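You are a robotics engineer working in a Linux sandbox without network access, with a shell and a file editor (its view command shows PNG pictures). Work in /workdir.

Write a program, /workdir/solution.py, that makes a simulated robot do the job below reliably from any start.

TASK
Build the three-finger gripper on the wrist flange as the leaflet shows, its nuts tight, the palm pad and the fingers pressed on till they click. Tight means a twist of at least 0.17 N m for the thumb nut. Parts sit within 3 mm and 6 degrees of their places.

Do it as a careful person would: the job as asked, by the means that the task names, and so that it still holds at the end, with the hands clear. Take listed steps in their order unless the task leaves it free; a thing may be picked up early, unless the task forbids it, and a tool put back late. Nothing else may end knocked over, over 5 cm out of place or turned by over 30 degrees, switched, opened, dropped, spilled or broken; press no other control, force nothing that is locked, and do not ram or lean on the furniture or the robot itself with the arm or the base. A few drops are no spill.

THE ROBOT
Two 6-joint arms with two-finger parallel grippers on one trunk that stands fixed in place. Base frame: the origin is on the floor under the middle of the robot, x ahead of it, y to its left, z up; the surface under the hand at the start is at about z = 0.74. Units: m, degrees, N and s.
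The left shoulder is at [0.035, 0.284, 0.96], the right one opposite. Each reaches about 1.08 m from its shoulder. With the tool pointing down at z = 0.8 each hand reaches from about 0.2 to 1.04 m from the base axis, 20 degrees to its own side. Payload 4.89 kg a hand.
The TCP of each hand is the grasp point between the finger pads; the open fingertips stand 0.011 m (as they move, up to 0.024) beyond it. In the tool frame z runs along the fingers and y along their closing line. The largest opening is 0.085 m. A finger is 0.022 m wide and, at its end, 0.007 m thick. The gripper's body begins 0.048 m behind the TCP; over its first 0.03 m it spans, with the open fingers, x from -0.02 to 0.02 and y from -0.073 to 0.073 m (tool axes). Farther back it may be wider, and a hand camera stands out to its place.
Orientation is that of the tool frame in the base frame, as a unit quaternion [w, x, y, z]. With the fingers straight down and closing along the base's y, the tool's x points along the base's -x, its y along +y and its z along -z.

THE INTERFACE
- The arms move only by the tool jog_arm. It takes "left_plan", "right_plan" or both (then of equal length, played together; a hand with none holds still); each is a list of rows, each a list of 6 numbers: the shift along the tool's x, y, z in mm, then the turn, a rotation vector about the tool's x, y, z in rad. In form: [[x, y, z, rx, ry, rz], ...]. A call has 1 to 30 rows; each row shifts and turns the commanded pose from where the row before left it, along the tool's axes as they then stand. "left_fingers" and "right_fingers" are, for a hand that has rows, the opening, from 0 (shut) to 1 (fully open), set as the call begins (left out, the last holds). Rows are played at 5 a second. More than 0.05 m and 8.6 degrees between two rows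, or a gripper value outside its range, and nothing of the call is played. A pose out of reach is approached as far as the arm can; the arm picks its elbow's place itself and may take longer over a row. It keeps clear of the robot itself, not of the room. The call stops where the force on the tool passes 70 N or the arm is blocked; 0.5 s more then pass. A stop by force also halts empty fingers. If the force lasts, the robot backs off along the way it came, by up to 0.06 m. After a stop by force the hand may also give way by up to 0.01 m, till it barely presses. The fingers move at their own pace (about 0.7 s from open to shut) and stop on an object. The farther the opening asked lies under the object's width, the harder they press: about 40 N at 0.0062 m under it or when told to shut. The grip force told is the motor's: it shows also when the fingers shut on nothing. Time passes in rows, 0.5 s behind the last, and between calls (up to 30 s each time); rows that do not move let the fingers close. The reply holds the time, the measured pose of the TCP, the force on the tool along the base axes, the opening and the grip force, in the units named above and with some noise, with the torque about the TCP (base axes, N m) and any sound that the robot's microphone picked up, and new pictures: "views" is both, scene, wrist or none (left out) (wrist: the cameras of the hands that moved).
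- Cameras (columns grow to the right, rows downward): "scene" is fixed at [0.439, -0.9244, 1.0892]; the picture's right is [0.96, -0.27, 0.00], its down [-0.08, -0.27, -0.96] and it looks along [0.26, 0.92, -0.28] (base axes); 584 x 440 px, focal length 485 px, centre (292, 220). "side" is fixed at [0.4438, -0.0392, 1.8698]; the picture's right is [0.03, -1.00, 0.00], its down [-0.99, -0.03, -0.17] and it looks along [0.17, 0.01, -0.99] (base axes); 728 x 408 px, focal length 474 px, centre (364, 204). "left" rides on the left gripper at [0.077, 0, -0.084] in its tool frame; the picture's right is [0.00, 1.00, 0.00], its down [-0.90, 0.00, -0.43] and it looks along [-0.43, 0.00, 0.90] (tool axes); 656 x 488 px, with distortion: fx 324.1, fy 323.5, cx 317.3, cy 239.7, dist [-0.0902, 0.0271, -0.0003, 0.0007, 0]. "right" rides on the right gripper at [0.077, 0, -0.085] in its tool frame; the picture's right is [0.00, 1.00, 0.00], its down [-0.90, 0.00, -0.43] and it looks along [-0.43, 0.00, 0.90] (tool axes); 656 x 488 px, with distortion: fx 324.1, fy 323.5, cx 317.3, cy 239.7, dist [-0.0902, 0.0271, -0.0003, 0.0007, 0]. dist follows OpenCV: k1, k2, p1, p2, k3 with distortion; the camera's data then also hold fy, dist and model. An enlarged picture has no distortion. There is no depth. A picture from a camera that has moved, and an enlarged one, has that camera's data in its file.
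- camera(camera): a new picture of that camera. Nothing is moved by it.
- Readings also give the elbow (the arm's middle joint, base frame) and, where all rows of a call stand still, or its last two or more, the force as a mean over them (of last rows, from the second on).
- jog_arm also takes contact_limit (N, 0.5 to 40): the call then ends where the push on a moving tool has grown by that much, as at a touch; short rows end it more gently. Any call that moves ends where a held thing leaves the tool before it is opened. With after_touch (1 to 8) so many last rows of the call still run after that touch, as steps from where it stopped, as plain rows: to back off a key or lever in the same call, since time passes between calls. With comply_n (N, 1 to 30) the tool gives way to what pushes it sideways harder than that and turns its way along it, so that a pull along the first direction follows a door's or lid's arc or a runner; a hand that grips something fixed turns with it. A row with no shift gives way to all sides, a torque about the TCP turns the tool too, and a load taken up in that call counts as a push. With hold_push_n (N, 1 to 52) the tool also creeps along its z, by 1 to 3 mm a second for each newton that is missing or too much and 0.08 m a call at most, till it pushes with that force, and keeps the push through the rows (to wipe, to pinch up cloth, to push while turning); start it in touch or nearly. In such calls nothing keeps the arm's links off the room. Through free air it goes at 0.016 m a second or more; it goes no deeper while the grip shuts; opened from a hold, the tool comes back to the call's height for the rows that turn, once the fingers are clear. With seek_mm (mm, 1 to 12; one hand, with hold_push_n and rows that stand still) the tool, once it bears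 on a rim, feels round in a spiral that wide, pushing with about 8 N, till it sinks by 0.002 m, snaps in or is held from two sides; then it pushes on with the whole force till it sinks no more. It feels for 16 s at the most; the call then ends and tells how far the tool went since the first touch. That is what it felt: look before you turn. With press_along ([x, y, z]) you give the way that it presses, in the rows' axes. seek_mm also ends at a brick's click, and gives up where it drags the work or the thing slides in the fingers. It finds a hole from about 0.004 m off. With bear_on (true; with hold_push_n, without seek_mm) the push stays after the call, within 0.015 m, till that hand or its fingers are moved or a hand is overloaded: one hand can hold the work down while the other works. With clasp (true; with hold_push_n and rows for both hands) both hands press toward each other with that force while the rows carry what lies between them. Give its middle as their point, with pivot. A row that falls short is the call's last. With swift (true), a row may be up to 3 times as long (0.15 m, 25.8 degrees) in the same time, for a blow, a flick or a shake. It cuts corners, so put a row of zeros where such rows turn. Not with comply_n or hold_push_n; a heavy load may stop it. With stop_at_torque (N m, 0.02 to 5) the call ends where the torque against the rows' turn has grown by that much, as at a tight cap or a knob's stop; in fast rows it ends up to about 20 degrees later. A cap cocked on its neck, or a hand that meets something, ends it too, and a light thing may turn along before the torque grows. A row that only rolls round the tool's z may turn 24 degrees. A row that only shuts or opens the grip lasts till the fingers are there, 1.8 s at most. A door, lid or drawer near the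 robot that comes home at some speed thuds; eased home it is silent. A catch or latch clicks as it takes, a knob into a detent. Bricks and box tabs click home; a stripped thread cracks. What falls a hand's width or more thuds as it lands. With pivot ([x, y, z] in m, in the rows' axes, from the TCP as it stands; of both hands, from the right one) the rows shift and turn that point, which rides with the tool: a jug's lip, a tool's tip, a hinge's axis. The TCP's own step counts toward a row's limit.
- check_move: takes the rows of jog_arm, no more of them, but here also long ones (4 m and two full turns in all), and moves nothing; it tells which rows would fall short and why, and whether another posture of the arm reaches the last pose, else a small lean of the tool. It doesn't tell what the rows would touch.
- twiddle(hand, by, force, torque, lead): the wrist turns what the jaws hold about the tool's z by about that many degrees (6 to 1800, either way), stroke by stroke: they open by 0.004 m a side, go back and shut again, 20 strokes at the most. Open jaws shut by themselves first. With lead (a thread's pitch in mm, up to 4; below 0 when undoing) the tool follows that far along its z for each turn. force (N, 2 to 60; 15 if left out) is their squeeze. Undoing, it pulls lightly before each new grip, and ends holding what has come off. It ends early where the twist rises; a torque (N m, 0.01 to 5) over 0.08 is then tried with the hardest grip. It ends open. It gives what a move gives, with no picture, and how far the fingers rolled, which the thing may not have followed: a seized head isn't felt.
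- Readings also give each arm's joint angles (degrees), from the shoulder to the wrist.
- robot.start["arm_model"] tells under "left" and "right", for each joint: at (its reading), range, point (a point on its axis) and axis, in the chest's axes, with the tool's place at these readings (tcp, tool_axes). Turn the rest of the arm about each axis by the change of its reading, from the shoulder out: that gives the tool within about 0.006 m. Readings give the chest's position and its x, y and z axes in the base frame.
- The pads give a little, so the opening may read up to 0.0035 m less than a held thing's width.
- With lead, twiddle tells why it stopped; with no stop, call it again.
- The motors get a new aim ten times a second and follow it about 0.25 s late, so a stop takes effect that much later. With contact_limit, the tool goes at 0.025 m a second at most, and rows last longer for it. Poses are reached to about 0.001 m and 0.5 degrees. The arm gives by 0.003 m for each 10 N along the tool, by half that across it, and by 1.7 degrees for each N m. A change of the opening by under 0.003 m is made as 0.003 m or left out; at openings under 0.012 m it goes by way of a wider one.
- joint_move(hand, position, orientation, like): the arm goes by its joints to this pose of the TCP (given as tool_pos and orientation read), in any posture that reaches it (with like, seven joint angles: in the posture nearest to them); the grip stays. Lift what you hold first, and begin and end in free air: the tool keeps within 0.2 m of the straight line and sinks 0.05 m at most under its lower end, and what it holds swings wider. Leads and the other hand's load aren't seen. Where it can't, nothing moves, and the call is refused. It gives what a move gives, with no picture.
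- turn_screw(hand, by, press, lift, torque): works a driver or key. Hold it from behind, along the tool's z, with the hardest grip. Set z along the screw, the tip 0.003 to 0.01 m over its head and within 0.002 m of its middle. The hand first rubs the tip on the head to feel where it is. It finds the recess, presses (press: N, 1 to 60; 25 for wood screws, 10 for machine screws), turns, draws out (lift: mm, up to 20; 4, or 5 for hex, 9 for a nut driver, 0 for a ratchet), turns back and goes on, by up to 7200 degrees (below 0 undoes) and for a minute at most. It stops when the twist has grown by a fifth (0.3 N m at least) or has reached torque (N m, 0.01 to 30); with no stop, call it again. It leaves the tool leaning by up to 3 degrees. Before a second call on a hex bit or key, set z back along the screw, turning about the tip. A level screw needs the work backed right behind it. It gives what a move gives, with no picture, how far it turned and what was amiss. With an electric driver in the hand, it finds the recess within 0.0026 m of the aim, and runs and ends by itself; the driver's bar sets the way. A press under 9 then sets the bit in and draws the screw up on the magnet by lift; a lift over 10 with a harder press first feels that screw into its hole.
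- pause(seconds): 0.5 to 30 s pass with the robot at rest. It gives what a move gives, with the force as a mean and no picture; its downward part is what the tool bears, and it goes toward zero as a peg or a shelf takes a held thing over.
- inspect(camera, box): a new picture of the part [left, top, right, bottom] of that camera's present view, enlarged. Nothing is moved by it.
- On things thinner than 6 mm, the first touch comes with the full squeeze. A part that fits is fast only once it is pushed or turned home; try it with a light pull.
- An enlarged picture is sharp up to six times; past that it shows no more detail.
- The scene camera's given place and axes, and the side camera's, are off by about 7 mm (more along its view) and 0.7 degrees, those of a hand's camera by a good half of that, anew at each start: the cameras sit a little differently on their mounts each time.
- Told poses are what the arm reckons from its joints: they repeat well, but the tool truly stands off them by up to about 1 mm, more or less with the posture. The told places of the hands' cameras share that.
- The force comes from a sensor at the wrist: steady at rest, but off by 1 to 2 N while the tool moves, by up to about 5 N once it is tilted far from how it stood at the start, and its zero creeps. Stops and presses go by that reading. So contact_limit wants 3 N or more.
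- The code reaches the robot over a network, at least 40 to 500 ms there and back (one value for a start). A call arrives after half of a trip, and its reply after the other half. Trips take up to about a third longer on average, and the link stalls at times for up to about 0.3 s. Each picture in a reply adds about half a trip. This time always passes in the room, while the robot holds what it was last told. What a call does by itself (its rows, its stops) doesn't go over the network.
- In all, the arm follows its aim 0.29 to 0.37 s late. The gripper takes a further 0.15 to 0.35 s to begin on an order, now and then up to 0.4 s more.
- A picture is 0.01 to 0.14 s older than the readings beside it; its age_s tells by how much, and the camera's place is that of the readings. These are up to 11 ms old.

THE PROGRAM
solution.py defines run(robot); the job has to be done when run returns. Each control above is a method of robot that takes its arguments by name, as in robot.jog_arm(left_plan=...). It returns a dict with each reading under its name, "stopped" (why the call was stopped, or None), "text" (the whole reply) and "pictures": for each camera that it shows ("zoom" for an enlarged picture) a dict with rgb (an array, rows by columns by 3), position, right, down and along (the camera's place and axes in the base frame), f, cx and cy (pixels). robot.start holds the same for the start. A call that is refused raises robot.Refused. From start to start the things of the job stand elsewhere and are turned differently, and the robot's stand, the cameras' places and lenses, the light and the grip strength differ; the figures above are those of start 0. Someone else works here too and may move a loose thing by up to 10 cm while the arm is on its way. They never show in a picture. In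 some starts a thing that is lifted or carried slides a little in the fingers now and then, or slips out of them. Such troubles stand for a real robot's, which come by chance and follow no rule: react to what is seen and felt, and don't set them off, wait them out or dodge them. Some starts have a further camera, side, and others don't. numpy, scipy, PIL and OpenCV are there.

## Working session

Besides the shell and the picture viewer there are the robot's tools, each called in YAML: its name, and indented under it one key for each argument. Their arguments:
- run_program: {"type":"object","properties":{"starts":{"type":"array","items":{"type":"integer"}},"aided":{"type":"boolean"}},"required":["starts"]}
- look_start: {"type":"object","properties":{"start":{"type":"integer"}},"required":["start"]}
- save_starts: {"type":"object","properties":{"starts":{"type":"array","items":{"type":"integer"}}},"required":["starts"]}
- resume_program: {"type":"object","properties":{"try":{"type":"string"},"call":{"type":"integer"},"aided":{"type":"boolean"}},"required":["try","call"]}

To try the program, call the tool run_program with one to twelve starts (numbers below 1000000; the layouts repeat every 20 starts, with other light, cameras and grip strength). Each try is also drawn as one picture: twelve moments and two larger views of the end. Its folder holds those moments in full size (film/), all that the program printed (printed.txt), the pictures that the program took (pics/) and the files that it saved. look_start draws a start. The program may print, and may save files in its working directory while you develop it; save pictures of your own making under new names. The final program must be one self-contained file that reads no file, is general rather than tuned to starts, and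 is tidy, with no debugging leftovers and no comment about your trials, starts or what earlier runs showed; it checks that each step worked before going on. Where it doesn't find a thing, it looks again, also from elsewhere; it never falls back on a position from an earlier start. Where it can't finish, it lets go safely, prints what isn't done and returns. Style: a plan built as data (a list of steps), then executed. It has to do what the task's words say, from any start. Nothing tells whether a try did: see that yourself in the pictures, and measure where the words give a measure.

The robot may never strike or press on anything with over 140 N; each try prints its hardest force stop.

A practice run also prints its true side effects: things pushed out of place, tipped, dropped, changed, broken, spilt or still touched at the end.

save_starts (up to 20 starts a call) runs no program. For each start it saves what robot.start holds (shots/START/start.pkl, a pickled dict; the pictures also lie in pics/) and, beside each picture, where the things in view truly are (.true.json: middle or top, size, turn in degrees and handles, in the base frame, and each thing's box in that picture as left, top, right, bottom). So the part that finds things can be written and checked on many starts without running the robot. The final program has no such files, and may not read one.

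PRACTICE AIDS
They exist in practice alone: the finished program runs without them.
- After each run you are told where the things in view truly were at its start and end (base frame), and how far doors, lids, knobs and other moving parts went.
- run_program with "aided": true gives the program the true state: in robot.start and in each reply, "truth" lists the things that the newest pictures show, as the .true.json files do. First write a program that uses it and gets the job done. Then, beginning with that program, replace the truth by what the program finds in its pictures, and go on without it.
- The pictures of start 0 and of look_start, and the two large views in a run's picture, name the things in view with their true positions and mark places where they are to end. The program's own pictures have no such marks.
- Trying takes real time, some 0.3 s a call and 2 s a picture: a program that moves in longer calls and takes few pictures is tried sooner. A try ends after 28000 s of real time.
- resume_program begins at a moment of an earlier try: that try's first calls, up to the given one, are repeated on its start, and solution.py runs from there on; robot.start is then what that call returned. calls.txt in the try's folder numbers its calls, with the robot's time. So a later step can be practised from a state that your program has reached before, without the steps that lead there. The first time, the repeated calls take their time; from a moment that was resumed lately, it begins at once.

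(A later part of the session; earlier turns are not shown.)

```bash
cd /workdir && cat src/d_arm.py src/e_bench.py
```

```text
# ----------------------------------------------------------------------------------------------------------- arms

STILL = [0.0] * 6
FULL_GAP = 0.085


def lean_and_turn(T):
    """A tool's orientation as a lean from the vertical (a rotation vector) and a turn about the vertical."""
    lean = swing(-Z, T[:3, 2])
    return lean, bearing(twist(np.r_[0, 0, 0, -lean])[:3, :3] @ T[:3, 1]) - 90


class Arm:
    """One arm: its readings, its kinematics, and its moves."""

    def __init__(self, robot, side):
        self.robot, self.side = robot, side
        self.sign = 1 if side == "left" else -1
        self.read(robot.start)
        self.aim = self.T                   # the commanded pose
        self.lens = robot.start["pictures"][side]
        self.camera = inv(self.T) @ camera_pose(self.lens)
        self.grey = np.zeros(2)             # the bench's redness and yellowness in this camera
        self.load = None                    # the thing in the jaws, with its pose in the tool frame
        model = robot.start["arm_model"][side]
        chest = pose(np.transpose(robot.start["chest axes"]), robot.start["chest position"])
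        at = carry(chest, model["point"] + [model["tcp"]])
        across = chest[:3, :3] @ model["axis"][1]

        def span(i, j):
            return length(np.cross(at[j] - at[i], across))
        self.base, self.range = at[0], np.array(model["range"])[[0, 1, 3, 4, 5, 6]]
        self.upper, self.fore, self.link = span(1, 3), span(3, 4), span(5, 6) / math.sqrt(2)
        self.offset = (at[5] - at[0]) @ across
        self.hand = length(at[7] - at[6]) + self.link

    def read(self, reply):
        w, x, y, z = reply[self.side + "_orientation"]
        self.T = pose(Rotation.from_quat([x, y, z, w]).as_matrix(), reply[self.side + "_tool_pos"])
        self.gap = reply[self.side + "_finger_gap"]
        self.force = np.array(reply.get(self.side + "_mean force", reply[self.side + "_ft_force"]))
        self.joints = np.array(reply[self.side + "_joint angles"])[[0, 1, 3, 4, 5, 6]]
        self.reply = reply
        return reply

    def posture(self, T, spare=8):
        """The joint angles for a tool pose and balls (x, y, z, radius) round the wrist; None if it is out of reach."""
        z = T[:3, 2]
        wrist = T[:3, 3] - self.hand * z
        out = wrist - self.base
        if math.hypot(out[0], out[1]) < 0.25:
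            return None
        pan = math.atan2(out[1], out[0]) - math.asin(self.offset / math.hypot(out[0], out[1]))
        ahead, across = np.array([math.cos(pan), math.sin(pan), 0]), np.array([-math.sin(pan), math.cos(pan), 0])
        link = unit(np.cross(z, across))
        u, v = (out - self.link * link) @ ahead, (out - self.link * link)[2]
        bend = (u * u + v * v - self.upper ** 2 - self.fore ** 2) / (2 * self.upper * self.fore)
        if abs(bend) >= 1:
            return None
        elbow = math.acos(bend)
        lift = math.atan2(u, v) - math.atan2(self.fore * math.sin(elbow), self.upper + self.fore * bend)
        roll = math.atan2(-T[:3, 0] @ np.cross(link, z), T[:3, 1] @ np.cross(link, z))
        q = np.degrees([-self.sign * pan, lift, elbow, lift + elbow + math.atan2(link[2], link @ ahead),
                        math.acos(-self.sign * z @ across), self.sign * roll])
        if (q < self.range[:, 0] + spare).any() or (q > self.range[:, 1] - spare).any() or q[2] < 2 + 2 * spare:
            return None
        joint = wrist - self.link * link
        forearm = joint - self.offset * across
        balls = [(T[:3, 3] - 0.15 * z, 0.045), (wrist, 0.06), (wrist - 0.03 * z, 0.055), (joint, 0.06),
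                 (joint - 0.03 * link, 0.055), (forearm, 0.06), (forearm - 0.3 * self.offset * across, 0.055)]
        return q, np.array([np.r_[p, r] for p, r in balls])

    def way(self, start, goal, step):
        """Poses from start to goal, turning the way round that the last joint allows."""
        (lean0, turn0), (lean1, turn1) = lean_and_turn(start), lean_and_turn(goal)
        turn = wrap(turn1 - turn0)
        ends = [self.posture(T, -3) for T in (start, goal)]
        if all(ends):
            change = ends[1][0] - ends[0][0]
            turn += 360 * round((self.sign * (change[5] - change[0]) - turn) / 360)
        swept = math.hypot(math.degrees(length(lean1 - lean0)), turn) * 1.1
        n = max(1, math.ceil(length(goal[:3, 3] - start[:3, 3]) / step), math.ceil(swept / 8))
        return [twist(np.r_[(1 - s) * start[:3, 3] + s * goal[:3, 3], (1 - s) * lean0 + s * lean1])
                @ frame(rz=turn0 + s * turn) @ DOWN for s in np.arange(1, n + 1) / n]

    def play(self, poses, gap=None, **options):
        """Plays a list of poses; tells whether they ran to their end."""
        if gap is not None:
            options[self.side + "_fingers"] = float(np.clip(gap / FULL_GAP, 0, 1))
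        for i in range(0, len(poses), 30):
            batch = poses[i:i + 30]
            rows = [(untwist(inv(a) @ b) * [1000, 1000, 1000, 1, 1, 1]).tolist() for a, b in zip([self.aim] + batch, batch)]
            reply = self.read(self.robot.jog_arm(**{self.side + "_plan": rows}, **options))
            self.aim = self.T if reply["stopped"] else batch[-1]
            if reply["stopped"]:
                return False
        return True

    def move(self, *goals, gap=None, step=0.04):
        """Goes through free air by way of the goals."""
        for _ in range(3):
            poses = []
            for goal in goals:
                poses += self.way(poses[-1] if poses else self.aim, goal, step)
            if not self.play(poses + [poses[-1]], gap):
                raise Trouble(f"the {self.side} arm was stopped: {self.reply['stopped']}")
            off, turn = apart(self.T, goals[-1])
            if off < 0.002 and turn < 1.2:
                return
            self.aim, goals = self.T, goals[-1:]
        raise Trouble(f"the {self.side} arm does not reach its pose")


    def feel(self, goal, back, distances, limit):
        """Nears the goal by these distances (mm) till something pushes back this hard; tells whether the way was free."""
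        free = self.play([shifted(goal, d * MM * back) for d in distances], contact_limit=limit)
        self.aim = self.T
        return free

    def push(self, force, seconds, **options):
        """Presses straight down for a while."""
        self.play([self.aim] * round(5 * seconds), hold_push_n=force, press_along=(-self.T[2, :3]).tolist(), **options)
        self.aim = self.T

    def look(self, points=None):
        """An enlarged picture of these points, or of all that the jaws leave in view."""
        height, width = self.lens["rgb"].shape[:2]
        box = np.array([0.2 * width, 0, 0.77 * width, 0.57 * height])
        if points is not None:
            local = carry(inv(self.T @ self.camera), points)
            xy = np.clip(local[:, :2] / np.maximum(local[:, 2:], 0.02), -1, 1)
            squeeze = 1 + self.lens.get("dist", [0])[0] * np.sum(xy * xy, 1, keepdims=True)
            uv = xy * squeeze * self.lens["f"] + [self.lens["cx"], self.lens["cy"]]
            half = np.array([width, height]) * np.clip(np.max((np.ptp(uv, axis=0) + 20) / [width, height]), 1 / 6, 1) / 2
            middle = np.clip((uv.min(0) + uv.max(0)) / 2, half, [width, height] - half)
            box = np.r_[middle - half, middle + half]
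        reply = self.robot.inspect(camera=self.side, box=[int(round(v)) for v in box])
        return View(reply["pictures"]["zoom"], self)


# ---------------------------------------------------------------------------------------------------------- bench

SIGHT = unit([-0.146, 0, 0.989])        # a line of sight, in the tool frame, that passes well clear of the jaws
SURVEY = [(0.44, 0.36), (0.44, 0.12), (0.66, 0.12), (0.86, 0.12), (0.88, 0.36), (0.66, 0.36)]
CALIBRATION = [(0, 0, 0, 0.34), (0, 0, 24, 0.25), (75, 22, 0, 0.25), (140, 0, 0, 0.24), (0, 0, -20, 0.26),
               (-75, -22, 0, 0.25), (-140, 0, 12, 0.24)]        # the hand's turn, its two tilts, and its distance
SEARCH_ORDER = ["guide", "cover", "cam", "slider", "servo", "finger", "pad", "nut", "sleeve"]
LYING = (4, 4, 1.5, 4, 4, 6)            # how far a loose thing may be off its last pose, in mm and degrees
FLAT = (4, 4, 0.05, 0.05, 0.05, 3)
CELL = 5 * MM
MAP = np.stack(np.meshgrid(np.arange(0.2, 1.3, CELL), np.arange(-0.8, 0.8, CELL), [BENCH], indexing="ij"), -1)[:, :, 0]


JAWS = [0, 1, 6, 7]                     # which of the hand's boxes are the fingertips


def around(thing, margin):
    """Points that span the thing and a margin."""
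    return (carry(thing.T, thing.shape.corners[::3])[:, None] + margin * np.r_[np.eye(3), -np.eye(3)]).reshape(-1, 3)


def box_gaps(points, middles, halves):
    """How far each box stays from the points, up to 20 mm."""
    points = points[((points > (middles - halves).min(0) - 0.02) & (points < (middles + halves).max(0) + 0.02)).all(1)]
    outside = np.maximum(abs(points[:, None] - middles) - halves, 0)
    return np.sqrt(np.einsum("ijk,ijk->ij", outside, outside).min(0, initial=0.02 ** 2))


def room_for(arm, T, gap, points, load=None):
    """How far the fingertips, and the rest with the load, stay from the points and the bench; below 0 out of reach."""
    posture = arm.posture(T)
    if posture is None or arm.sign * T[1, 3] < -0.22:
        return -1, -1
    middles, halves = hand_boxes(round(gap / MM))
    if load is not None:
        corners = carry(load.T, load.shape.corners)
        middles = np.vstack([middles, (corners.max(0) + corners.min(0)) / 2])
        halves = np.vstack([halves, np.ptp(corners, axis=0) / 2])
    points = points[abs(points[:, :2] - T[:2, 3]).max(1) < 0.4]
    gaps = np.minimum(box_gaps(carry(inv(T), points), middles, halves),
                      T[2, 3] + middles @ T[2, :3] - halves @ abs(T[2, :3]) - BENCH)
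    balls = posture[1]
    lowest = (balls[:, 2] - balls[:, 3]).min()
    tall = points[points[:, 2] > lowest - 0.02]
    wrist = (np.linalg.norm(tall[:, None] - balls[:, :3], axis=2) - balls[:, 3]).min(initial=lowest - BENCH)
    return gaps[JAWS].min(), min(np.delete(gaps, JAWS).min(), wrist)


class Bench:
    """What stands where, and the means to look at it and to get about in it."""

    def __init__(self, robot, needed):
        self.arms = [Arm(robot, "right"), Arm(robot, "left")]
        self.busy = None                    # the arm that worked last
        self.needed = needed                # how many of each kind are not yet built in
        self.fixtures, self.built, self.loose = [], [], []
        self.clutter = np.zeros((0, 3))     # points that stand for all that is on the bench and has no model
        self.top = np.zeros(MAP.shape[:2], bool)

    @property
    def things(self):
        return self.fixtures + self.built + self.loose

    def obstacles(self, but=None):
        return np.concatenate([self.clutter] + [t.cloud() for t in self.things if t is not but])

    # Getting about

    def route(self, arm, start, goal, gap):
        """Poses to pass on the way to the goal that keep the hand and its load clear; None if there are none."""
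        points = self.obstacles()

        def room(T):
            return min(room_for(arm, T, gap, points, arm.load))

        def clear(a, b):
            return all(room(T) >= min(15 * MM, *(r + 0.15 * length(T[:3, 3] - end[:3, 3]) - MM for end, r in ends))
                       and room(T) >= 0 for T in arm.way(a, b, 0.02))

        def raised(T, z, pull):
            return shifted(T, max(z - T[2, 3], 0) * Z + pull * unit((arm.base - T[:3, 3]) * [1, 1, 0]))
        ends = [(T, room(T)) for T in (start, goal)]
        if clear(start, goal):
            return [goal]
        for z, pull in sorted(itertools.product(BENCH + np.arange(0.07, 0.32, 0.03), (0, 0.06, 0.14)), key=sum):
            ups = [next((W for W in (raised(T, z, 0), raised(T, z, pull)) if room(W) > 0 and clear(T, W)), None)
                   for T in (start, goal)]
            if all(W is not None for W in ups):
                stops = [ups[0], raised(start, z, pull), raised(goal, z, pull), ups[1]]
                if all(map(clear, stops, stops[1:])):
                    return stops + [goal]

    def travel(self, arm, goal, gap=None):
        """Takes the hand to the goal through free air, with the other arm out of the way."""
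        for other in self.arms:
            if other is not arm and apart(other.T, self.parking(other))[0] > 0.01:
                self.go(other, self.parking(other))
        self.busy = arm
        self.go(arm, goal, gap)

    def go(self, arm, goal, gap=None):
        stops = self.route(arm, arm.aim, goal, max(arm.gap, gap or 0))
        if stops is None:
            raise Trouble(f"the {arm.side} hand has no clear way")
        arm.move(*stops, gap=gap)

    @staticmethod
    def parking(arm):
        return frame((0.45, 0.5 * arm.sign, BENCH + 0.34)) @ DOWN

    # Looking

    def look_from(self, arm, target, distance, turns=(0,), tilt=(0, 0)):
        """Aims the hand's camera at the target; tells whether there was a pose to do it from."""
        points, outward = self.obstacles(), frame(rz=bearing(target - arm.base))
        for lean, turn in itertools.product(range(0, 41, 8), turns):
            T = outward @ frame(ry=-lean) @ inv(outward) @ frame(rx=tilt[0], ry=tilt[1]) @ frame(rz=turn) @ DOWN
            sight = T[:3, :3] @ SIGHT
            T[:3, 3] = target + sight * distance / sight[2] - T[:3, :3] @ arm.camera[:3, 3]
            if min(room_for(arm, T, arm.gap, points)) > 15 * MM:
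                self.travel(arm, T)
                return True
        return False

    def arms_for(self, place):
        """The arms, first the one that has the shorter way to this place."""
        return sorted(self.arms, key=lambda arm: length(arm.T[:3, 3] - place) - 0.5 * arm.sign * place[1])

    def sweep(self, shift=(0, 0)):
        """Views of the whole bench."""
        views = []
        for arm in sorted(self.arms, key=lambda arm: -apart(arm.T, self.parking(arm))[0]):
            for x, y in SURVEY:
                if self.look_from(arm, np.array([x + shift[0], arm.sign * (y + shift[1]), BENCH]), 0.39):
                    views.append(arm.look())
            tints = np.concatenate([v.raw_tints[::8, ::8].reshape(-1, 3) for v in views if v.arm is arm])
            arm.grey = np.median(tints[tints[:, 2] > math.log(60), :2], 0)
        return views

    def survey(self):
        """Finds the flange, calibrates both cameras on it, and maps the bench."""
        views = []
        for shift in ((0, 0), (0.08, -0.12), (-0.08, 0.12)):
            views += self.sweep(shift)
            flanges = [t for arm in self.arms for t in find([v for v in views if v.arm is arm], "flange", 1, [], [0])]
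            self.built = sorted((t for t in flanges if t.score > 0.45), key=lambda t: -t.score)[:1]
            if self.built:
                break
        else:
            raise GiveUp("the wrist flange is nowhere to be seen")
        for arm in sorted(self.arms, key=lambda arm: -apart(arm.T, self.parking(arm))[0]):
            flange = self.built[0]
            close = [arm.look(carry(flange.T, flange.shape.corners)) for turn, *tilt, distance in CALIBRATION
                     if self.look_from(arm, carry(flange.T, 20 * MM * Z), distance, (turn, turn / 2), tilt)]
            self.built = [calibrate(arm, close, flange)]
            views += close[:1]
        self.fixtures = [refitted(views, Thing("rack", level(t.T, BENCH)), FLAT, 4 * MM)
                         for t in find(views, "rack", 1, self.things, [0])[:1] if t.score > 0.42]
        self.chart(views)
        self.take_stock(views)

    def take_stock(self, views, fallen=False):
        """Forgets the loose things that the views don't bear out, and looks in them for all that are missing."""
        for thing in list(self.loose):
            score = rating(views, refitted(views, thing, LYING, 3 * MM, self.things, most=300), self.others(thing))
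            if score is not None and score < 0.45:
                self.loose.remove(thing)
        doubtful = []
        for kind, missing in self.missing().items():
            rests = range(len(RESTS[kind]) if fallen else USUAL_RESTS.get(kind, 1))
            found = find(views, kind, missing, self.things, rests)
            sure = [t for t in found if t.score > 0.7][:missing] if len([t for t in found if t.score > 0.62]) <= missing else []
            doubtful += [t for t in found[:missing + 2] if t not in sure]
            for thing in sure:
                self.note(thing)
        for thing in sorted(doubtful, key=lambda t: -t.score):
            if thing.kind in self.missing() and not any(overlap(thing, t) for t in self.things):
                self.confirm(thing)

    def confirm(self, thing):
        """Takes a close look at what may be a part."""
        for arm in self.arms_for(thing.middle):
            if self.look_from(arm, thing.middle, 0.23, (0, 60, -60, 120, -120)):
                seen = self.sight(arm.look(around(thing, 12 * MM)), thing)
                if seen:
                    self.note(seen)
                return

    def sight(self, view, thing):
        """The loose thing as a close view shows it, or None if it is not there."""
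        others, guesses = self.others(thing), [thing]
        for widely in (False, True):
            if widely:
                place = thing.middle * [1, 1, 0] + BENCH * Z
                guesses = likely_poses(view, thing.kind, place, range(len(RESTS[thing.kind])), 4)
            free = max((examined(view, t, LYING, others) for t in guesses), key=lambda t: t.score)
            free = examined(view, free, LYING, others, reach=MM)
            flat = examined(view, laid_flat(free), (4, 4, 0.05, 0.03, 0.03, 6), others, reach=1.5 * MM)
            best = flat if flat.score > free.score - 0.04 and apart(flat.T, free.T)[0] < 3 * MM else free
            print(f"   sight {thing.kind} {free.score:.2f} flat {flat.score:.2f} moved", six(inv(thing.T) @ best.T), "free-flat", six(inv(flat.T) @ free.T))
            debug(view, [best], others, "sight")
            if best.score > 0.58:
                return best

    def note(self, thing):
        self.loose.append(thing)
        away = np.linalg.norm((self.clutter - thing.middle)[:, :2], axis=1)
        self.clutter = self.clutter[away > thing.shape.radius + 20 * MM]

    def missing(self):
        counts = {kind: n - sum(t.kind == kind for t in self.loose) for kind, n in self.needed.items()}
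        return {kind: counts[kind] for kind in SEARCH_ORDER if counts.get(kind, 0) > 0}

    def others(self, thing):
        return [t for t in self.things if t is not thing]

    def search(self, place=None):
        """Looks for what is missing: round a place first, then over the whole bench from other standpoints."""
        if place is not None:
            views, arm = [], self.arms_for(place)[0]
            for aside in (-0.05, 0.05):
                if self.look_from(arm, np.array([place[0] + aside, place[1] + aside, BENCH]), 0.37, (0, 60, -60)):
                    views.append(arm.look())
            self.take_stock(views, True)
        for shift in ((0.04, 0.05), (-0.05, -0.07)):
            if self.missing():
                self.take_stock(self.sweep(shift), True)

    def chart(self, views):
        """Marks the bare bench, finds the leaflet's stand, and takes whatever else is on the bench for clutter."""
        bare, pale = np.zeros((2, *MAP.shape[:2]), bool)
        for view in views:
            red, yellow, light = np.moveaxis(view.tints, 2, 0)
            plain = (abs(red) < 0.1) & (abs(yellow) < 0.11) & (light > -0.5) & (light < 0.3)
            plain &= cv2.blur(np.linalg.norm(view.field, axis=2), (5, 5)) < 0.2
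            masks = sample(np.dstack([plain, (light > 0.2) & (abs(red) < 0.25)]).astype(np.float32), view.pixels(MAP))
            bare |= (masks[..., 0] > 0.9) & view.covers(MAP)
            pale |= (masks[..., 1] > 0.5) & view.covers(MAP)
        patches = label(binary_opening(bare, iterations=2))[0]
        bare &= binary_dilation(patches == np.bincount(patches[patches > 0]).argmax(), iterations=3)
        top = cv2.fillConvexPoly(np.zeros(bare.shape, np.uint8), cv2.convexHull(np.argwhere(bare)[:, ::-1]), 1) > 0
        covered = top & ~bare & ~binary_dilation(self.footprints(self.things), iterations=2)
        patches, count = label(binary_opening(binary_closing(covered, iterations=2), iterations=5))
        if count:
            self.find_leaflet(views, MAP[patches == np.bincount(patches[pale], minlength=2)[1:].argmax() + 1])
        covered &= ~binary_dilation(self.footprints(self.fixtures), iterations=4)
        heights = np.minimum(3 * CELL * distance_transform_edt(covered), 0.1)
        self.clutter = np.concatenate([(MAP + z * Z)[::2, ::2][heights[::2, ::2] > z] for z in np.arange(0.016, 0.1, 0.012)])
        self.top = binary_erosion(top, iterations=3)

    def find_leaflet(self, views, patch):
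        """Fits the leaflet's stand to the near edge of the patch of bench that it covers."""
        rows = np.unique(patch[:, 1])
        if len(rows) * CELL > 0.3:
            front = np.array([patch[patch[:, 1] == y, 0].min() for y in rows])
            slope, x = siegelslopes(front, rows)
            y = np.mean(rows[abs(front - x - slope * rows) < 0.015][[0, -1]])
            guess = Thing("leaflet", frame((x + slope * y, y, BENCH), rz=-math.degrees(math.atan(slope))))
            self.fixtures.append(refitted(views, guess, (10, 20, 0.1, 0.1, 0.1, 3), 10 * MM))

    @staticmethod
    def footprints(things):
        mask = np.zeros(MAP.shape[:2], np.uint8)
        for thing in things:
            cells = np.round((carry(thing.T, thing.shape.corners) - MAP[0, 0])[:, 1::-1] / CELL).astype(np.int32)
            cv2.fillConvexPoly(mask, cv2.convexHull(cells), 1)
        return mask > 0
```

```bash
cd /workdir && cat src/f_grips.py src/g_work.py src/h_plan.py dev/harness.py dev/build.sh dev/resume.sh dev/dm.py
```

```text
# ---------------------------------------------------------------------------------------------------------- grips

@dataclass
class Hold:
    """Two faces to take a thing by: the point between them, the jaws' turns, the width, and how far the tips pass it."""
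    point: tuple
    turns: tuple
    width: float
    past: float
    builds: tuple = ()      # the tool's tilts at which the thing can be built in from this hold
    skew: float = 0
    cost: float = 0


@dataclass(eq=False)
class Grip:
    T: np.ndarray           # the tool's pose in the thing's frame
    width: float
    builds: bool
    cost: float


ROUND, ACROSS, ALONG = tuple(range(0, 360, 15)), (0, 180), (90, 270)
HOLDS = {
    "servo": [Hold((1, 0, 20), ACROSS, 28, 8, (0,)), Hold((12, 0, 14), ACROSS, 28, 5), Hold((12, 0, 14), ALONG, 46, 5)],
    "sleeve": [Hold((0, 0, 18), ROUND, 18, 7, (0,)), Hold((0, 0, 14), ROUND[::3], 18, 5)],
    "guide": [Hold((*carry(frame(rz=a), (49, 0, 0))[:2], 17), (a + side,), 32, 9, (0,), cost=0.5 * (side == 0))
              for a in (0, 120, 240) for side in ACROSS],
    "cam": [Hold((0, 0, 12.5), ROUND, 21.9, 5, (0,))],
    "slider": [Hold((0, 0, 17), ALONG, 14, 4, (0, 15, -15)), Hold((0, 0, 17), ACROSS, 16, 3.3, (0,), cost=0.3),
               Hold((-3, 0, 6), ALONG, 38, 4), Hold((-3, 0, 7), ACROSS, 20, 4)],
    "cover": [Hold((0, 0, 14), ROUND, 20, 6.5, (0,))],
    "nut": [Hold((0, 0, 12.5), ROUND, 23.2, 7, (0,))],
    "pad": [Hold((0, 0, 8), ROUND, 31, 4.5, (0,))],
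    "finger": [Hold((3, 0, 58), ACROSS, 17.4, 11, (0,)), Hold((0.4, 0, 11), ALONG, 21, 0, skew=3.5),
               Hold((0.4, 0, 8), ALONG, 21, 6, skew=2), Hold((4, 0, 32), ALONG, 20, 6, skew=8, cost=1)],
}
STAND_OFF = 55 * MM
MOST_TILT = 52


@lru_cache(maxsize=None)
def grips_of(kind):
    """All grips on such a thing in which the hand touches it with the pads alone."""
    shape, grips = SHAPES[kind], []
    points = np.concatenate([shape.cloud(), shape.points[::2]])
    for hold in HOLDS[kind]:
        middles, halves = hand_boxes(round(hold.width + 3))
        for turn, tilt, shy in itertools.product(hold.turns, range(-180, 180, 15), (0, 2.5, 5)):
            T = (frame(np.multiply(hold.point, MM), ry=hold.skew) @ frame(rz=turn) @ frame(ry=tilt) @ DOWN
                 @ frame(((hold.past - shy) * MM - fingertip(hold.width * MM)) * Z))
            if abs(tilt) < MOST_TILT or len(RESTS[kind]) > 1:
                if box_gaps(carry(inv(T), points), middles, halves).min() > 0.25 * MM:
                    grips.append(Grip(T, hold.width * MM, tilt in hold.builds, hold.cost + 0.06 * shy ** 2))
    return grips


def tilt_of(T):
    return angle(T[:3, 2], -Z)


def handling(arm, tool, width, ways, points):
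    """The cost of having the jaws round this width here and leaving along the ways, and the opening to use."""
    if arm.posture(tool) is None:
        return math.inf, None
    rel = points - tool[:3, 3]
    points = points[np.linalg.norm(rel[:, :2], axis=1) < 0.1 + 1.3 * (points[:, 2] - BENCH)]
    for play in (10 * MM, 6 * MM):
        at = tool @ frame((fingertip(width) - fingertip(width + play)) * Z)
        tips, body = room_for(arm, at, width + play, points)
        for way, share in itertools.product(ways, (1, 0.6, 0.3)):
            if min(tips, body) > 0:
                tips, body = np.minimum((tips, body), room_for(arm, shifted(at, share * way), width + play, points))
        if tips > 1.2 * MM and body > 2.5 * MM:
            joints = arm.posture(at)[0]
            return (2 * max(0, 1 - tips / (5 * MM)) ** 2 + 3 * max(0, 1 - body / (12 * MM)) ** 2 + (play < 8 * MM)
                    + 0.5 * (joints[5] / 150) ** 4 + 2 * max(0, 1 - joints[2] / 45)), width + play
    return math.inf, None


@dataclass
class Move:
    """One pick and place."""
    arm: Arm
    grip: Grip
    opening: float
    target: np.ndarray
    builds: bool


class Planner:
    """Plans how a loose thing gets to one of its seats, by way of free spots on the bench where that is needed."""

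    def __init__(self, bench, thing, seats=(), entry=0.0):
        self.bench, self.thing, self.seats, self.entry = bench, thing, seats, entry
        self.points = bench.obstacles(but=thing)
        self.costs = {}

    def cost(self, arm, tool, width, rise):
        key = (arm.side, width, rise, *np.round(tool[:3].ravel() * 2000).astype(int))
        if key not in self.costs:
            self.costs[key] = handling(arm, tool, width, [-STAND_OFF * tool[:3, 2], rise * Z], self.points)
        return self.costs[key]

    def moves(self, start, targets, builds):
        """The moves from this pose to one of the targets, the best first."""
        queue, kind = [], self.thing.kind
        for grip in grips_of(kind):
            pick = start @ grip.T
            if (grip.builds or not builds) and tilt_of(pick) < MOST_TILT:
                for arm, target in itertools.product(self.bench.arms, targets):
                    tilts = np.array([tilt_of(pick), tilt_of(target @ grip.T)])
                    if tilts[1] < MOST_TILT:
                        cost = grip.cost + np.sum((tilts / (45, 20 if builds else 45)) ** 2) - 2 * arm.sign * pick[1, 3]
                        queue.append((cost + 0.3 * (arm is not self.bench.busy), len(queue), arm, grip, target, None))
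        heapq.heapify(queue)
        while queue:
            cost, n, arm, grip, target, opening = heapq.heappop(queue)
            if opening:
                yield Move(arm, grip, opening, target, builds)
                continue
            taking, opening = self.cost(arm, start @ grip.T, grip.width, 0.03)
            if opening:
                putting, fits = self.cost(arm, target @ grip.T, grip.width, self.entry + 0.015 if builds else 0.03)
                if fits:
                    heapq.heappush(queue, (cost + taking + putting, n, arm, grip, target, opening))

    @cached_property
    def spots(self):
        """Roomy places on the bench, the handiest first."""
        bench = self.bench
        taken = bench.footprints(bench.others(self.thing))
        taken[tuple(np.round((bench.clutter - MAP[0, 0])[:, :2] / CELL).astype(int).T)] = True
        room, radius = distance_transform_edt(~taken) * CELL, self.thing.shape.radius
        cost = (-12 * np.minimum(room - radius, 0.07) + 2 * np.maximum(abs(np.linalg.norm(MAP[..., :2], axis=2) - 0.62), 0.1)
                + 0.7 * np.linalg.norm(MAP - self.thing.middle, axis=2))
        cost[(room < radius + 0.012) | (distance_transform_edt(bench.top) * CELL < radius + 0.02)
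             | (np.linalg.norm(MAP - bench.built[0].middle, axis=2) < 0.13 + radius)] = math.inf
        spots = []
        while len(spots) < 4 and cost.min() < math.inf:
            spots.append(MAP[np.unravel_index(cost.argmin(), cost.shape)])
            cost[np.linalg.norm(MAP - spots[-1], axis=2) < 0.08] = math.inf
        return spots

    def stagings(self, start, steps_left):
        """Moves to a free spot, first those that leave the thing the most upright."""
        kind = self.thing.kind
        for rest in sorted(RESTS[kind], key=lambda rest: -rest[2, 2]):
            if steps_left == 1 and not any(g.builds and tilt_of(rest @ g.T) < MOST_TILT for g in grips_of(kind)):
                continue
            for spot in self.spots:
                targets, tried = [frame(spot, rz=turn) @ rest for turn in range(0, 360, 30)], []
                for move in self.moves(start, targets, False):
                    if not any(move.target is target for target in tried):
                        tried.append(move.target)
                        yield move
                    if len(tried) == 3:
                        break

    def first_move(self, start, stops):
        """The first move of a way to a seat with so many stops on the bench; None if there is none."""
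        if stops == 0:
            return next(self.moves(start, self.seats, True), None)
        return next((move for move in itertools.islice(self.stagings(start, stops), 16)
                     if self.first_move(move.target, stops - 1)), None)

    def plan(self):
        if not self.seats:
            return next(self.stagings(self.thing.T, 2), None)
        return next(filter(None, (self.first_move(self.thing.T, stops) for stops in range(4))), None)


# ----------------------------------------------------------------------------------------------------------- work

@dataclass
class Step:
    """A part, what it goes on, its seats there (mm, degrees), how far over a seat it first engages, and its fastening."""
    kind: str
    on: str
    seats: list
    entry: float
    fastening: str = "loose"


class Builder:
    """Carries out the steps."""

    def __init__(self, robot, plan):
        self.robot = robot
        self.bench = Bench(robot, Counter(step.kind for step in plan))

    def seats(self, step):
        """The free seats for this step's part, at each turn that fits, each with the thing that it is on."""
        bench, period = self.bench, PERIOD.get(step.kind, 360) or 15
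        seats = [(base.T @ frame(np.multiply(at, MM), rz=turn), base) for base in bench.built if base.kind == step.on
                 for *at, turn in step.seats]
        return [(T @ frame(rz=turn), base) for T, base in seats for turn in range(0, 360, period)
                if not any(t.kind == step.kind and length((t.T - T)[:2, 3]) < 0.01 for t in bench.built)]

    def do(self, step):
        """Builds one part in."""
        bench, troubles = self.bench, 0
        while troubles < 6:
            try:
                thing, move = self.choose(step)
                print(f"{step.kind}: {move.arm.side} builds={move.builds} tilt {tilt_of(thing.T @ move.grip.T):.0f}/{tilt_of(move.target @ move.grip.T):.0f} w {move.grip.width*1e3:.0f} at", np.round(thing.middle, 3), "t", bench.arms[0].reply["clock"], bench.arms[1].reply["clock"])
                self.take(thing, move)
                if move.builds:
                    self.build_in(move.arm, step)
                    bench.needed[step.kind] -= 1
                    return
                self.set_down(move.arm, move.target)
            except Trouble as trouble:
                print(f"{step.kind}: {trouble}")
                troubles += 1
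                if arm_loaded(bench): raise GiveUp("dev")
        raise GiveUp(f"the {step.kind} would not go in")

    def choose(self, step):
        """A loose part for this step and its next move."""
        bench, seats = self.bench, [T for T, _ in self.seats(step)]
        if step.kind in bench.missing():
            bench.search()
        things = sorted((t for t in bench.loose if t.kind == step.kind),
                        key=lambda t: length(t.middle - bench.built[0].middle) - t.T[2, 2])
        for thing in things:
            move = Planner(bench, thing, seats, step.entry * MM).plan()
            if move:
                return thing, move
        raise Trouble("there is no way to take it")

    def take(self, thing, move):
        """Picks the thing up."""
        bench, arm, grip = self.bench, move.arm, move.grip
        for _ in range(3):
            bench.travel(arm, thing.T @ grip.T @ frame(-STAND_OFF * Z), move.opening)
            seen = bench.sight(arm.look(around(thing, 10 * MM)), thing)
            if seen is None:
                bench.loose.remove(thing)
                bench.search(thing.middle)
                raise Trouble("it is no longer where it was")
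            if PERIOD.get(thing.kind) == 0:
                seen.T = turned(shifted(thing.T, seen.middle - thing.middle), swing(thing.T[:3, 2], seen.T[:3, 2]), seen.middle)
            shift, turn = apart(thing.T @ grip.T, seen.T @ grip.T)
            thing.T = seen.T
            if shift < 4 * MM and turn < 10:
                break
        tool = thing.T @ grip.T
        arm.move(tool @ frame(-0.04 * Z))
        if not all(arm.feel(tool, -tool[:3, 2], d, 6) for d in ((35, 30, 25, 20, 15, 12.5, 10, 7.5), (5, 2.5, 0))):
            arm.move(tool @ frame(-STAND_OFF * Z))
            raise Trouble("the hand met something on its way to it")
        print("   at grasp", six(inv(tool) @ arm.T))
        arm.play([arm.aim], 0)
        arm.play([arm.aim])
        print("   gap", arm.gap, arm.force)
        if not -4.5 * MM < arm.gap - grip.width < 3 * MM:
            self.let_go(arm)
            raise Trouble("the jaws did not close on it")
        arm.load = Thing(thing.kind, inv(grip.T))
        bench.loose.remove(thing)
        arm.move(shifted(arm.aim, 0.03 * Z), step=0.01)

    def let_go(self, arm):
        """Opens the jaws a little and draws the hand back."""
        arm.play([arm.aim], arm.gap + 9 * MM)
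        arm.play([arm.aim])
        arm.load = None
        arm.move(arm.aim @ frame(-STAND_OFF * Z), step=0.012)

    def measure_load(self, arm):
        """Measures how the thing sits in the jaws."""
        bench, held = self.bench, Thing(arm.load.kind, arm.T @ arm.load.T)
        view = arm.look(around(held, 6 * MM))
        seen = examined(view, held, (2, 0.5, 1.5, 1, 5, 1.5), bench.things, arm.T, 2.5 * MM)
        axes = pose(arm.T[:3, :3], held.middle)
        print(f"   load {seen.score:.2f}", six(inv(axes) @ seen.T @ inv(held.T) @ axes))
        debug(view, [seen], bench.things, "load")
        if seen.score < 0.5:
            raise Trouble("it does not sit in the jaws as it should")
        arm.load = Thing(held.kind, inv(arm.T) @ seen.T)

    def measure_stack(self, view, others=()):
        """How far this view has the built parts off their known poses."""
        move, score = fit([view], self.bench.built, (1.5, 1.5, 1, 0.05, 0.05, 0.15), 2 * MM, [*others, *self.bench.loose], most=900)
        print(f"   stack {score:.2f}", np.round((carry(move, self.bench.built[0].middle) - self.bench.built[0].middle) * 1e3, 2))
        debug(view, [Thing(t.kind, move @ t.T) for t in self.bench.built], others, "stack")
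        return move if score > 0.35 else np.eye(4)

    def set_down(self, arm, target):
        """Puts the held thing on the bench."""
        bench, kind = self.bench, arm.load.kind
        bench.travel(arm, shifted(target @ inv(arm.load.T), 0.025 * Z))
        self.measure_load(arm)
        tool = target @ inv(arm.load.T)
        if arm.feel(tool, Z, (20, 15, 10, 7.5, 5), 5):
            arm.feel(tool, Z, (2.5, 0, -0.7), 4)
        print("   down", six(inv(tool) @ arm.T), arm.force)
        self.let_go(arm)
        bench.loose.append(Thing(kind, target))

    def build_in(self, arm, step):
        """Takes the held part to a seat and fastens it there."""
        bench, entry, points = self.bench, step.entry * MM, self.bench.obstacles()

        def cost(seat):
            tool = seat[0] @ inv(arm.load.T)
            return handling(arm, tool, arm.gap, [(entry + 0.015) * Z], points)[0] + apart(tool, arm.T)[1] / 400
        seat, base = min(self.seats(step), key=cost)
        hover = shifted(seat, (entry + 0.016) * Z)
        bench.travel(arm, hover @ inv(arm.load.T))
        self.measure_load(arm)
        held = Thing(step.kind, arm.T @ arm.load.T)
        view = arm.look(circle(70, 55, 12) * MM + bench.built[0].T[:3, 3])
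        goal = self.measure_stack(view, [held]) @ seat
        tool = goal @ inv(arm.load.T)
        def state(tag):
            print("   " + tag, np.round((arm.T - tool)[:3, 3] * 1e3, 2), round(apart(arm.T, tool)[1], 1), arm.force, arm.gap, extra(arm.reply))
        arm.feel(tool, Z, step.entry + np.array([13, 10.5, 8, 5.5, 3]), 6)
        state("over")
        arm.feel(tool, Z, [*np.arange(step.entry + 0.5, step.entry - 5, -2.5), *np.arange(step.entry - 7, 4, -4.5), 1], 6)
        state("lowered")
        arm.push(10, 1.6, comply_n=3)
        state("pushed")
        if step.fastening == "press":
            arm.push(32, 3)
            state("pressed")
        if step.fastening == "screw":
            for _ in range(4):
                arm.read(self.robot.twiddle(hand=arm.side, by=1800, force=20, torque=0.25, lead=1.25))
                arm.aim = arm.T
                state("twiddled")
                if arm.reply["stopped"]:
                    break
        self.let_go(arm)
        part = Thing(step.kind, goal)
        view = arm.look(np.r_[circle(65, 60, 12) * MM + bench.built[0].T[:3, 3], around(part, 5 * MM)])
        move = self.measure_stack(view, [part])
        stack = [Thing(t.kind, move @ t.T) for t in bench.built]
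        seen = examined(view, Thing(step.kind, move @ seat), (0.15, 0.15, 4, 1, 1, 3), stack)
        flat = examined(view, Thing(step.kind, move @ seat), (0.6, 0.6, 0.02, 0.02, 0.02, 3), stack, reach=1.5 * MM)
        print(f"   built {seen.score:.2f}", six(inv(move @ seat) @ seen.T), f"flat {flat.score:.2f}", six(inv(move @ seat) @ flat.T))
        debug(view, [seen], stack, "built")
        bench.built.append(Thing(step.kind, inv(move) @ flat.T))


# ----------------------------------------------------------------------------------------------------------- plan

def round_the_axis(radius, z, first):
    return [(radius * math.cos(math.radians(a)), radius * math.sin(math.radians(a)), z, a) for a in range(first, 360, 120)]


PLAN = [
    Step("servo", "flange", [(0, 0, 19.9, 0)], entry=7.8),
    *3 * [Step("sleeve", "flange", round_the_axis(STUD_CIRCLE, 19.9, 60), entry=67.8)],
    Step("guide", "flange", [(0, 0, 48, 0)], entry=39.7),
    Step("cam", "servo", [(0, 0, 33.1, 0)], entry=10),
    *3 * [Step("slider", "guide", round_the_axis(41, 11.6, 0), entry=12.7)],
    Step("cover", "flange", [(0, 0, 72, 0)], entry=19.7),
    *3 * [Step("nut", "flange", round_the_axis(STUD_CIRCLE, 77.3, 60), entry=10.4, fastening="screw")],
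    Step("pad", "cover", [(0, 0, 10.6, 0)], entry=10, fastening="press"),
    *3 * [Step("finger", "slider", [(0, 0, 19.7, 0)], entry=12.4, fastening="press")],
]


def run(robot):
    builder = Builder(robot, PLAN)
    builder.bench.survey()
    for step in PLAN:
        builder.do(step)
    for arm in builder.bench.arms:
        builder.bench.go(arm, builder.bench.parking(arm))


_N = [0]
def debug(view, things, others, tag):
    im = view.rgb.copy()
    for u in view.pixels(view.edges_of(things, [t for t in others if t not in things], 1500)[0]):
        cv2.circle(im, (int(round(u[0] * 16)), int(round(u[1] * 16))), 10, (0, 255, 0), -1, cv2.LINE_AA, 4)
    _N[0] += 1
    name = f"d{_N[0]:03d}_{tag}_{things[-1].kind}"
    cv2.putText(im, name, (3, 16), 0, .55, (255, 255, 0), 1, cv2.LINE_AA)
    cv2.imwrite(name + ".jpg", im[..., ::-1], [1, 92])
    import pickle
    pickle.dump(dict(rgb=view.rgb, f=view.f, centre=view.centre, tool=view.tool, camera=view.arm.camera, side=view.arm.side, gap=view.arm.gap, grey=view.arm.grey,
                     things=[(t.kind, t.T) for t in things], others=[(t.kind, t.T) for t in others]), open(name + ".pkl", "wb"))

def six(T): return " ".join(f"{v:.1f}" for v in untwist(T) * [1e3, 1e3, 1e3, 57.3, 57.3, 57.3])
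def arm_loaded(b): return any(a.load for a in b.arms)
def extra(r):
    return " | ".join(l for l in r["text"].split("\n") if l and not l.startswith(("left_", "right_", "clock", "chest")))[:400]

RESUME = None
_run = run
def run(robot):
    import builtins, traceback, time
    log = open("log.txt", "w"); calls = [0]; P = builtins.print
    def pr(*a, **k):
        P(f"[{calls[0]}]", *a, file=log, flush=True)
        if a and not str(a[0]).startswith((" ", "+")) and "builds=" not in str(a[0]): P(*a)
    globals()["print"] = pr
    np.set_printoptions(suppress=True, linewidth=200)
    class R:
        start = robot.start
        def __getattr__(s, k):
            f = getattr(robot, k)
            if k == "Refused" or not callable(f): return f
            def g(**kw):
                calls[0] += 1
                return f(**kw)
            return g
    t = time.time()
    import pickle, base64, zlib
    do = Builder.do
    def T3(L): return [(t.kind, t.T, t.score) for t in L]
    def saving(s, step):
        b = s.bench
        if sum(t.kind == step.kind for t in b.built) >= sum(p.kind == step.kind for p in PLAN): return
        if RESUME and skip[0] > 0: skip[0] -= 1; return
        pickle.dump(dict(calls=calls[0], start={k: v for k, v in start.items() if k != "pictures"}, lens={a.side: {**a.lens, "rgb": a.lens["rgb"] * 0} for a in b.arms},
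                         arms=[(a.camera, a.grey, a.aim) for a in b.arms], needed=dict(b.needed), clutter=b.clutter, top=b.top,
                         things=[T3(b.fixtures), T3(b.built), T3(b.loose)]), open(f"ck{calls[0]}.pkl", "wb"))
        do(s, step)
    Builder.do = saving
    start = robot.start; skip = [0]
    if RESUME:
        st = pickle.loads(zlib.decompress(base64.b64decode(RESUME))); calls[0] = st["calls"]
        start = R.start = {**st["start"], **robot.start, "pictures": st["lens"]}
        def survey(b):
            for a, (a.camera, a.grey, a.aim) in zip(b.arms, st["arms"]): pass
            b.needed.clear(); b.needed.update(st["needed"]); b.clutter, b.top = st["clutter"], st["top"]
            b.fixtures, b.built, b.loose = ([Thing(*x) for x in L] for L in st["things"])
            kinds = [t.kind for t in b.built]
            skip[0] = sum(n for k, n in Counter(kinds[1:]).items() if n < sum(p.kind == k for p in PLAN))
        Bench.survey = survey
    try:
        _run(R())
    except Exception:
        pr(traceback.format_exc()[-400:])
    pr(f"real {time.time() - t:.0f} s cpu {time.process_time():.0f}")
#!/bin/bash
cd /workdir; cat src/*.py > dev/lib.py; cat src/*.py $1 > solution.py
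#!/bin/bash
# resume.sh rundir call
cd /workdir; dev/build.sh dev/harness.py
python3 - "$@" <<'P'
import sys,base64,zlib
b=base64.b64encode(zlib.compress(open(f'/workdir/runs/{sys.argv[1]}/ck{sys.argv[2]}.pkl','rb').read())).decode()
s=open('/workdir/solution.py').read().replace('RESUME = None',f'RESUME = "{b}"'); open('/workdir/solution.py','w').write(s)
P
import sys,glob,cv2,numpy as np
# dm.py rundir cols scale pattern...
d=sys.argv[1]; cols=int(sys.argv[2]); sc=float(sys.argv[3])
F=[f for p in sys.argv[4:] for f in sorted(glob.glob(f'/workdir/runs/{d}/{p}.jpg'))]
ims=[cv2.resize(cv2.imread(f),None,fx=sc,fy=sc,interpolation=cv2.INTER_AREA) for f in F]
h=max(i.shape[0] for i in ims); w=max(i.shape[1] for i in ims)
W=np.zeros((h*((len(ims)+cols-1)//cols),w*cols,3),np.uint8)
for k,i in enumerate(ims): W[k//cols*h:k//cols*h+i.shape[0],k%cols*w:k%cols*w+i.shape[1]]=i
cv2.imwrite('/tmp/a.png',W)
```

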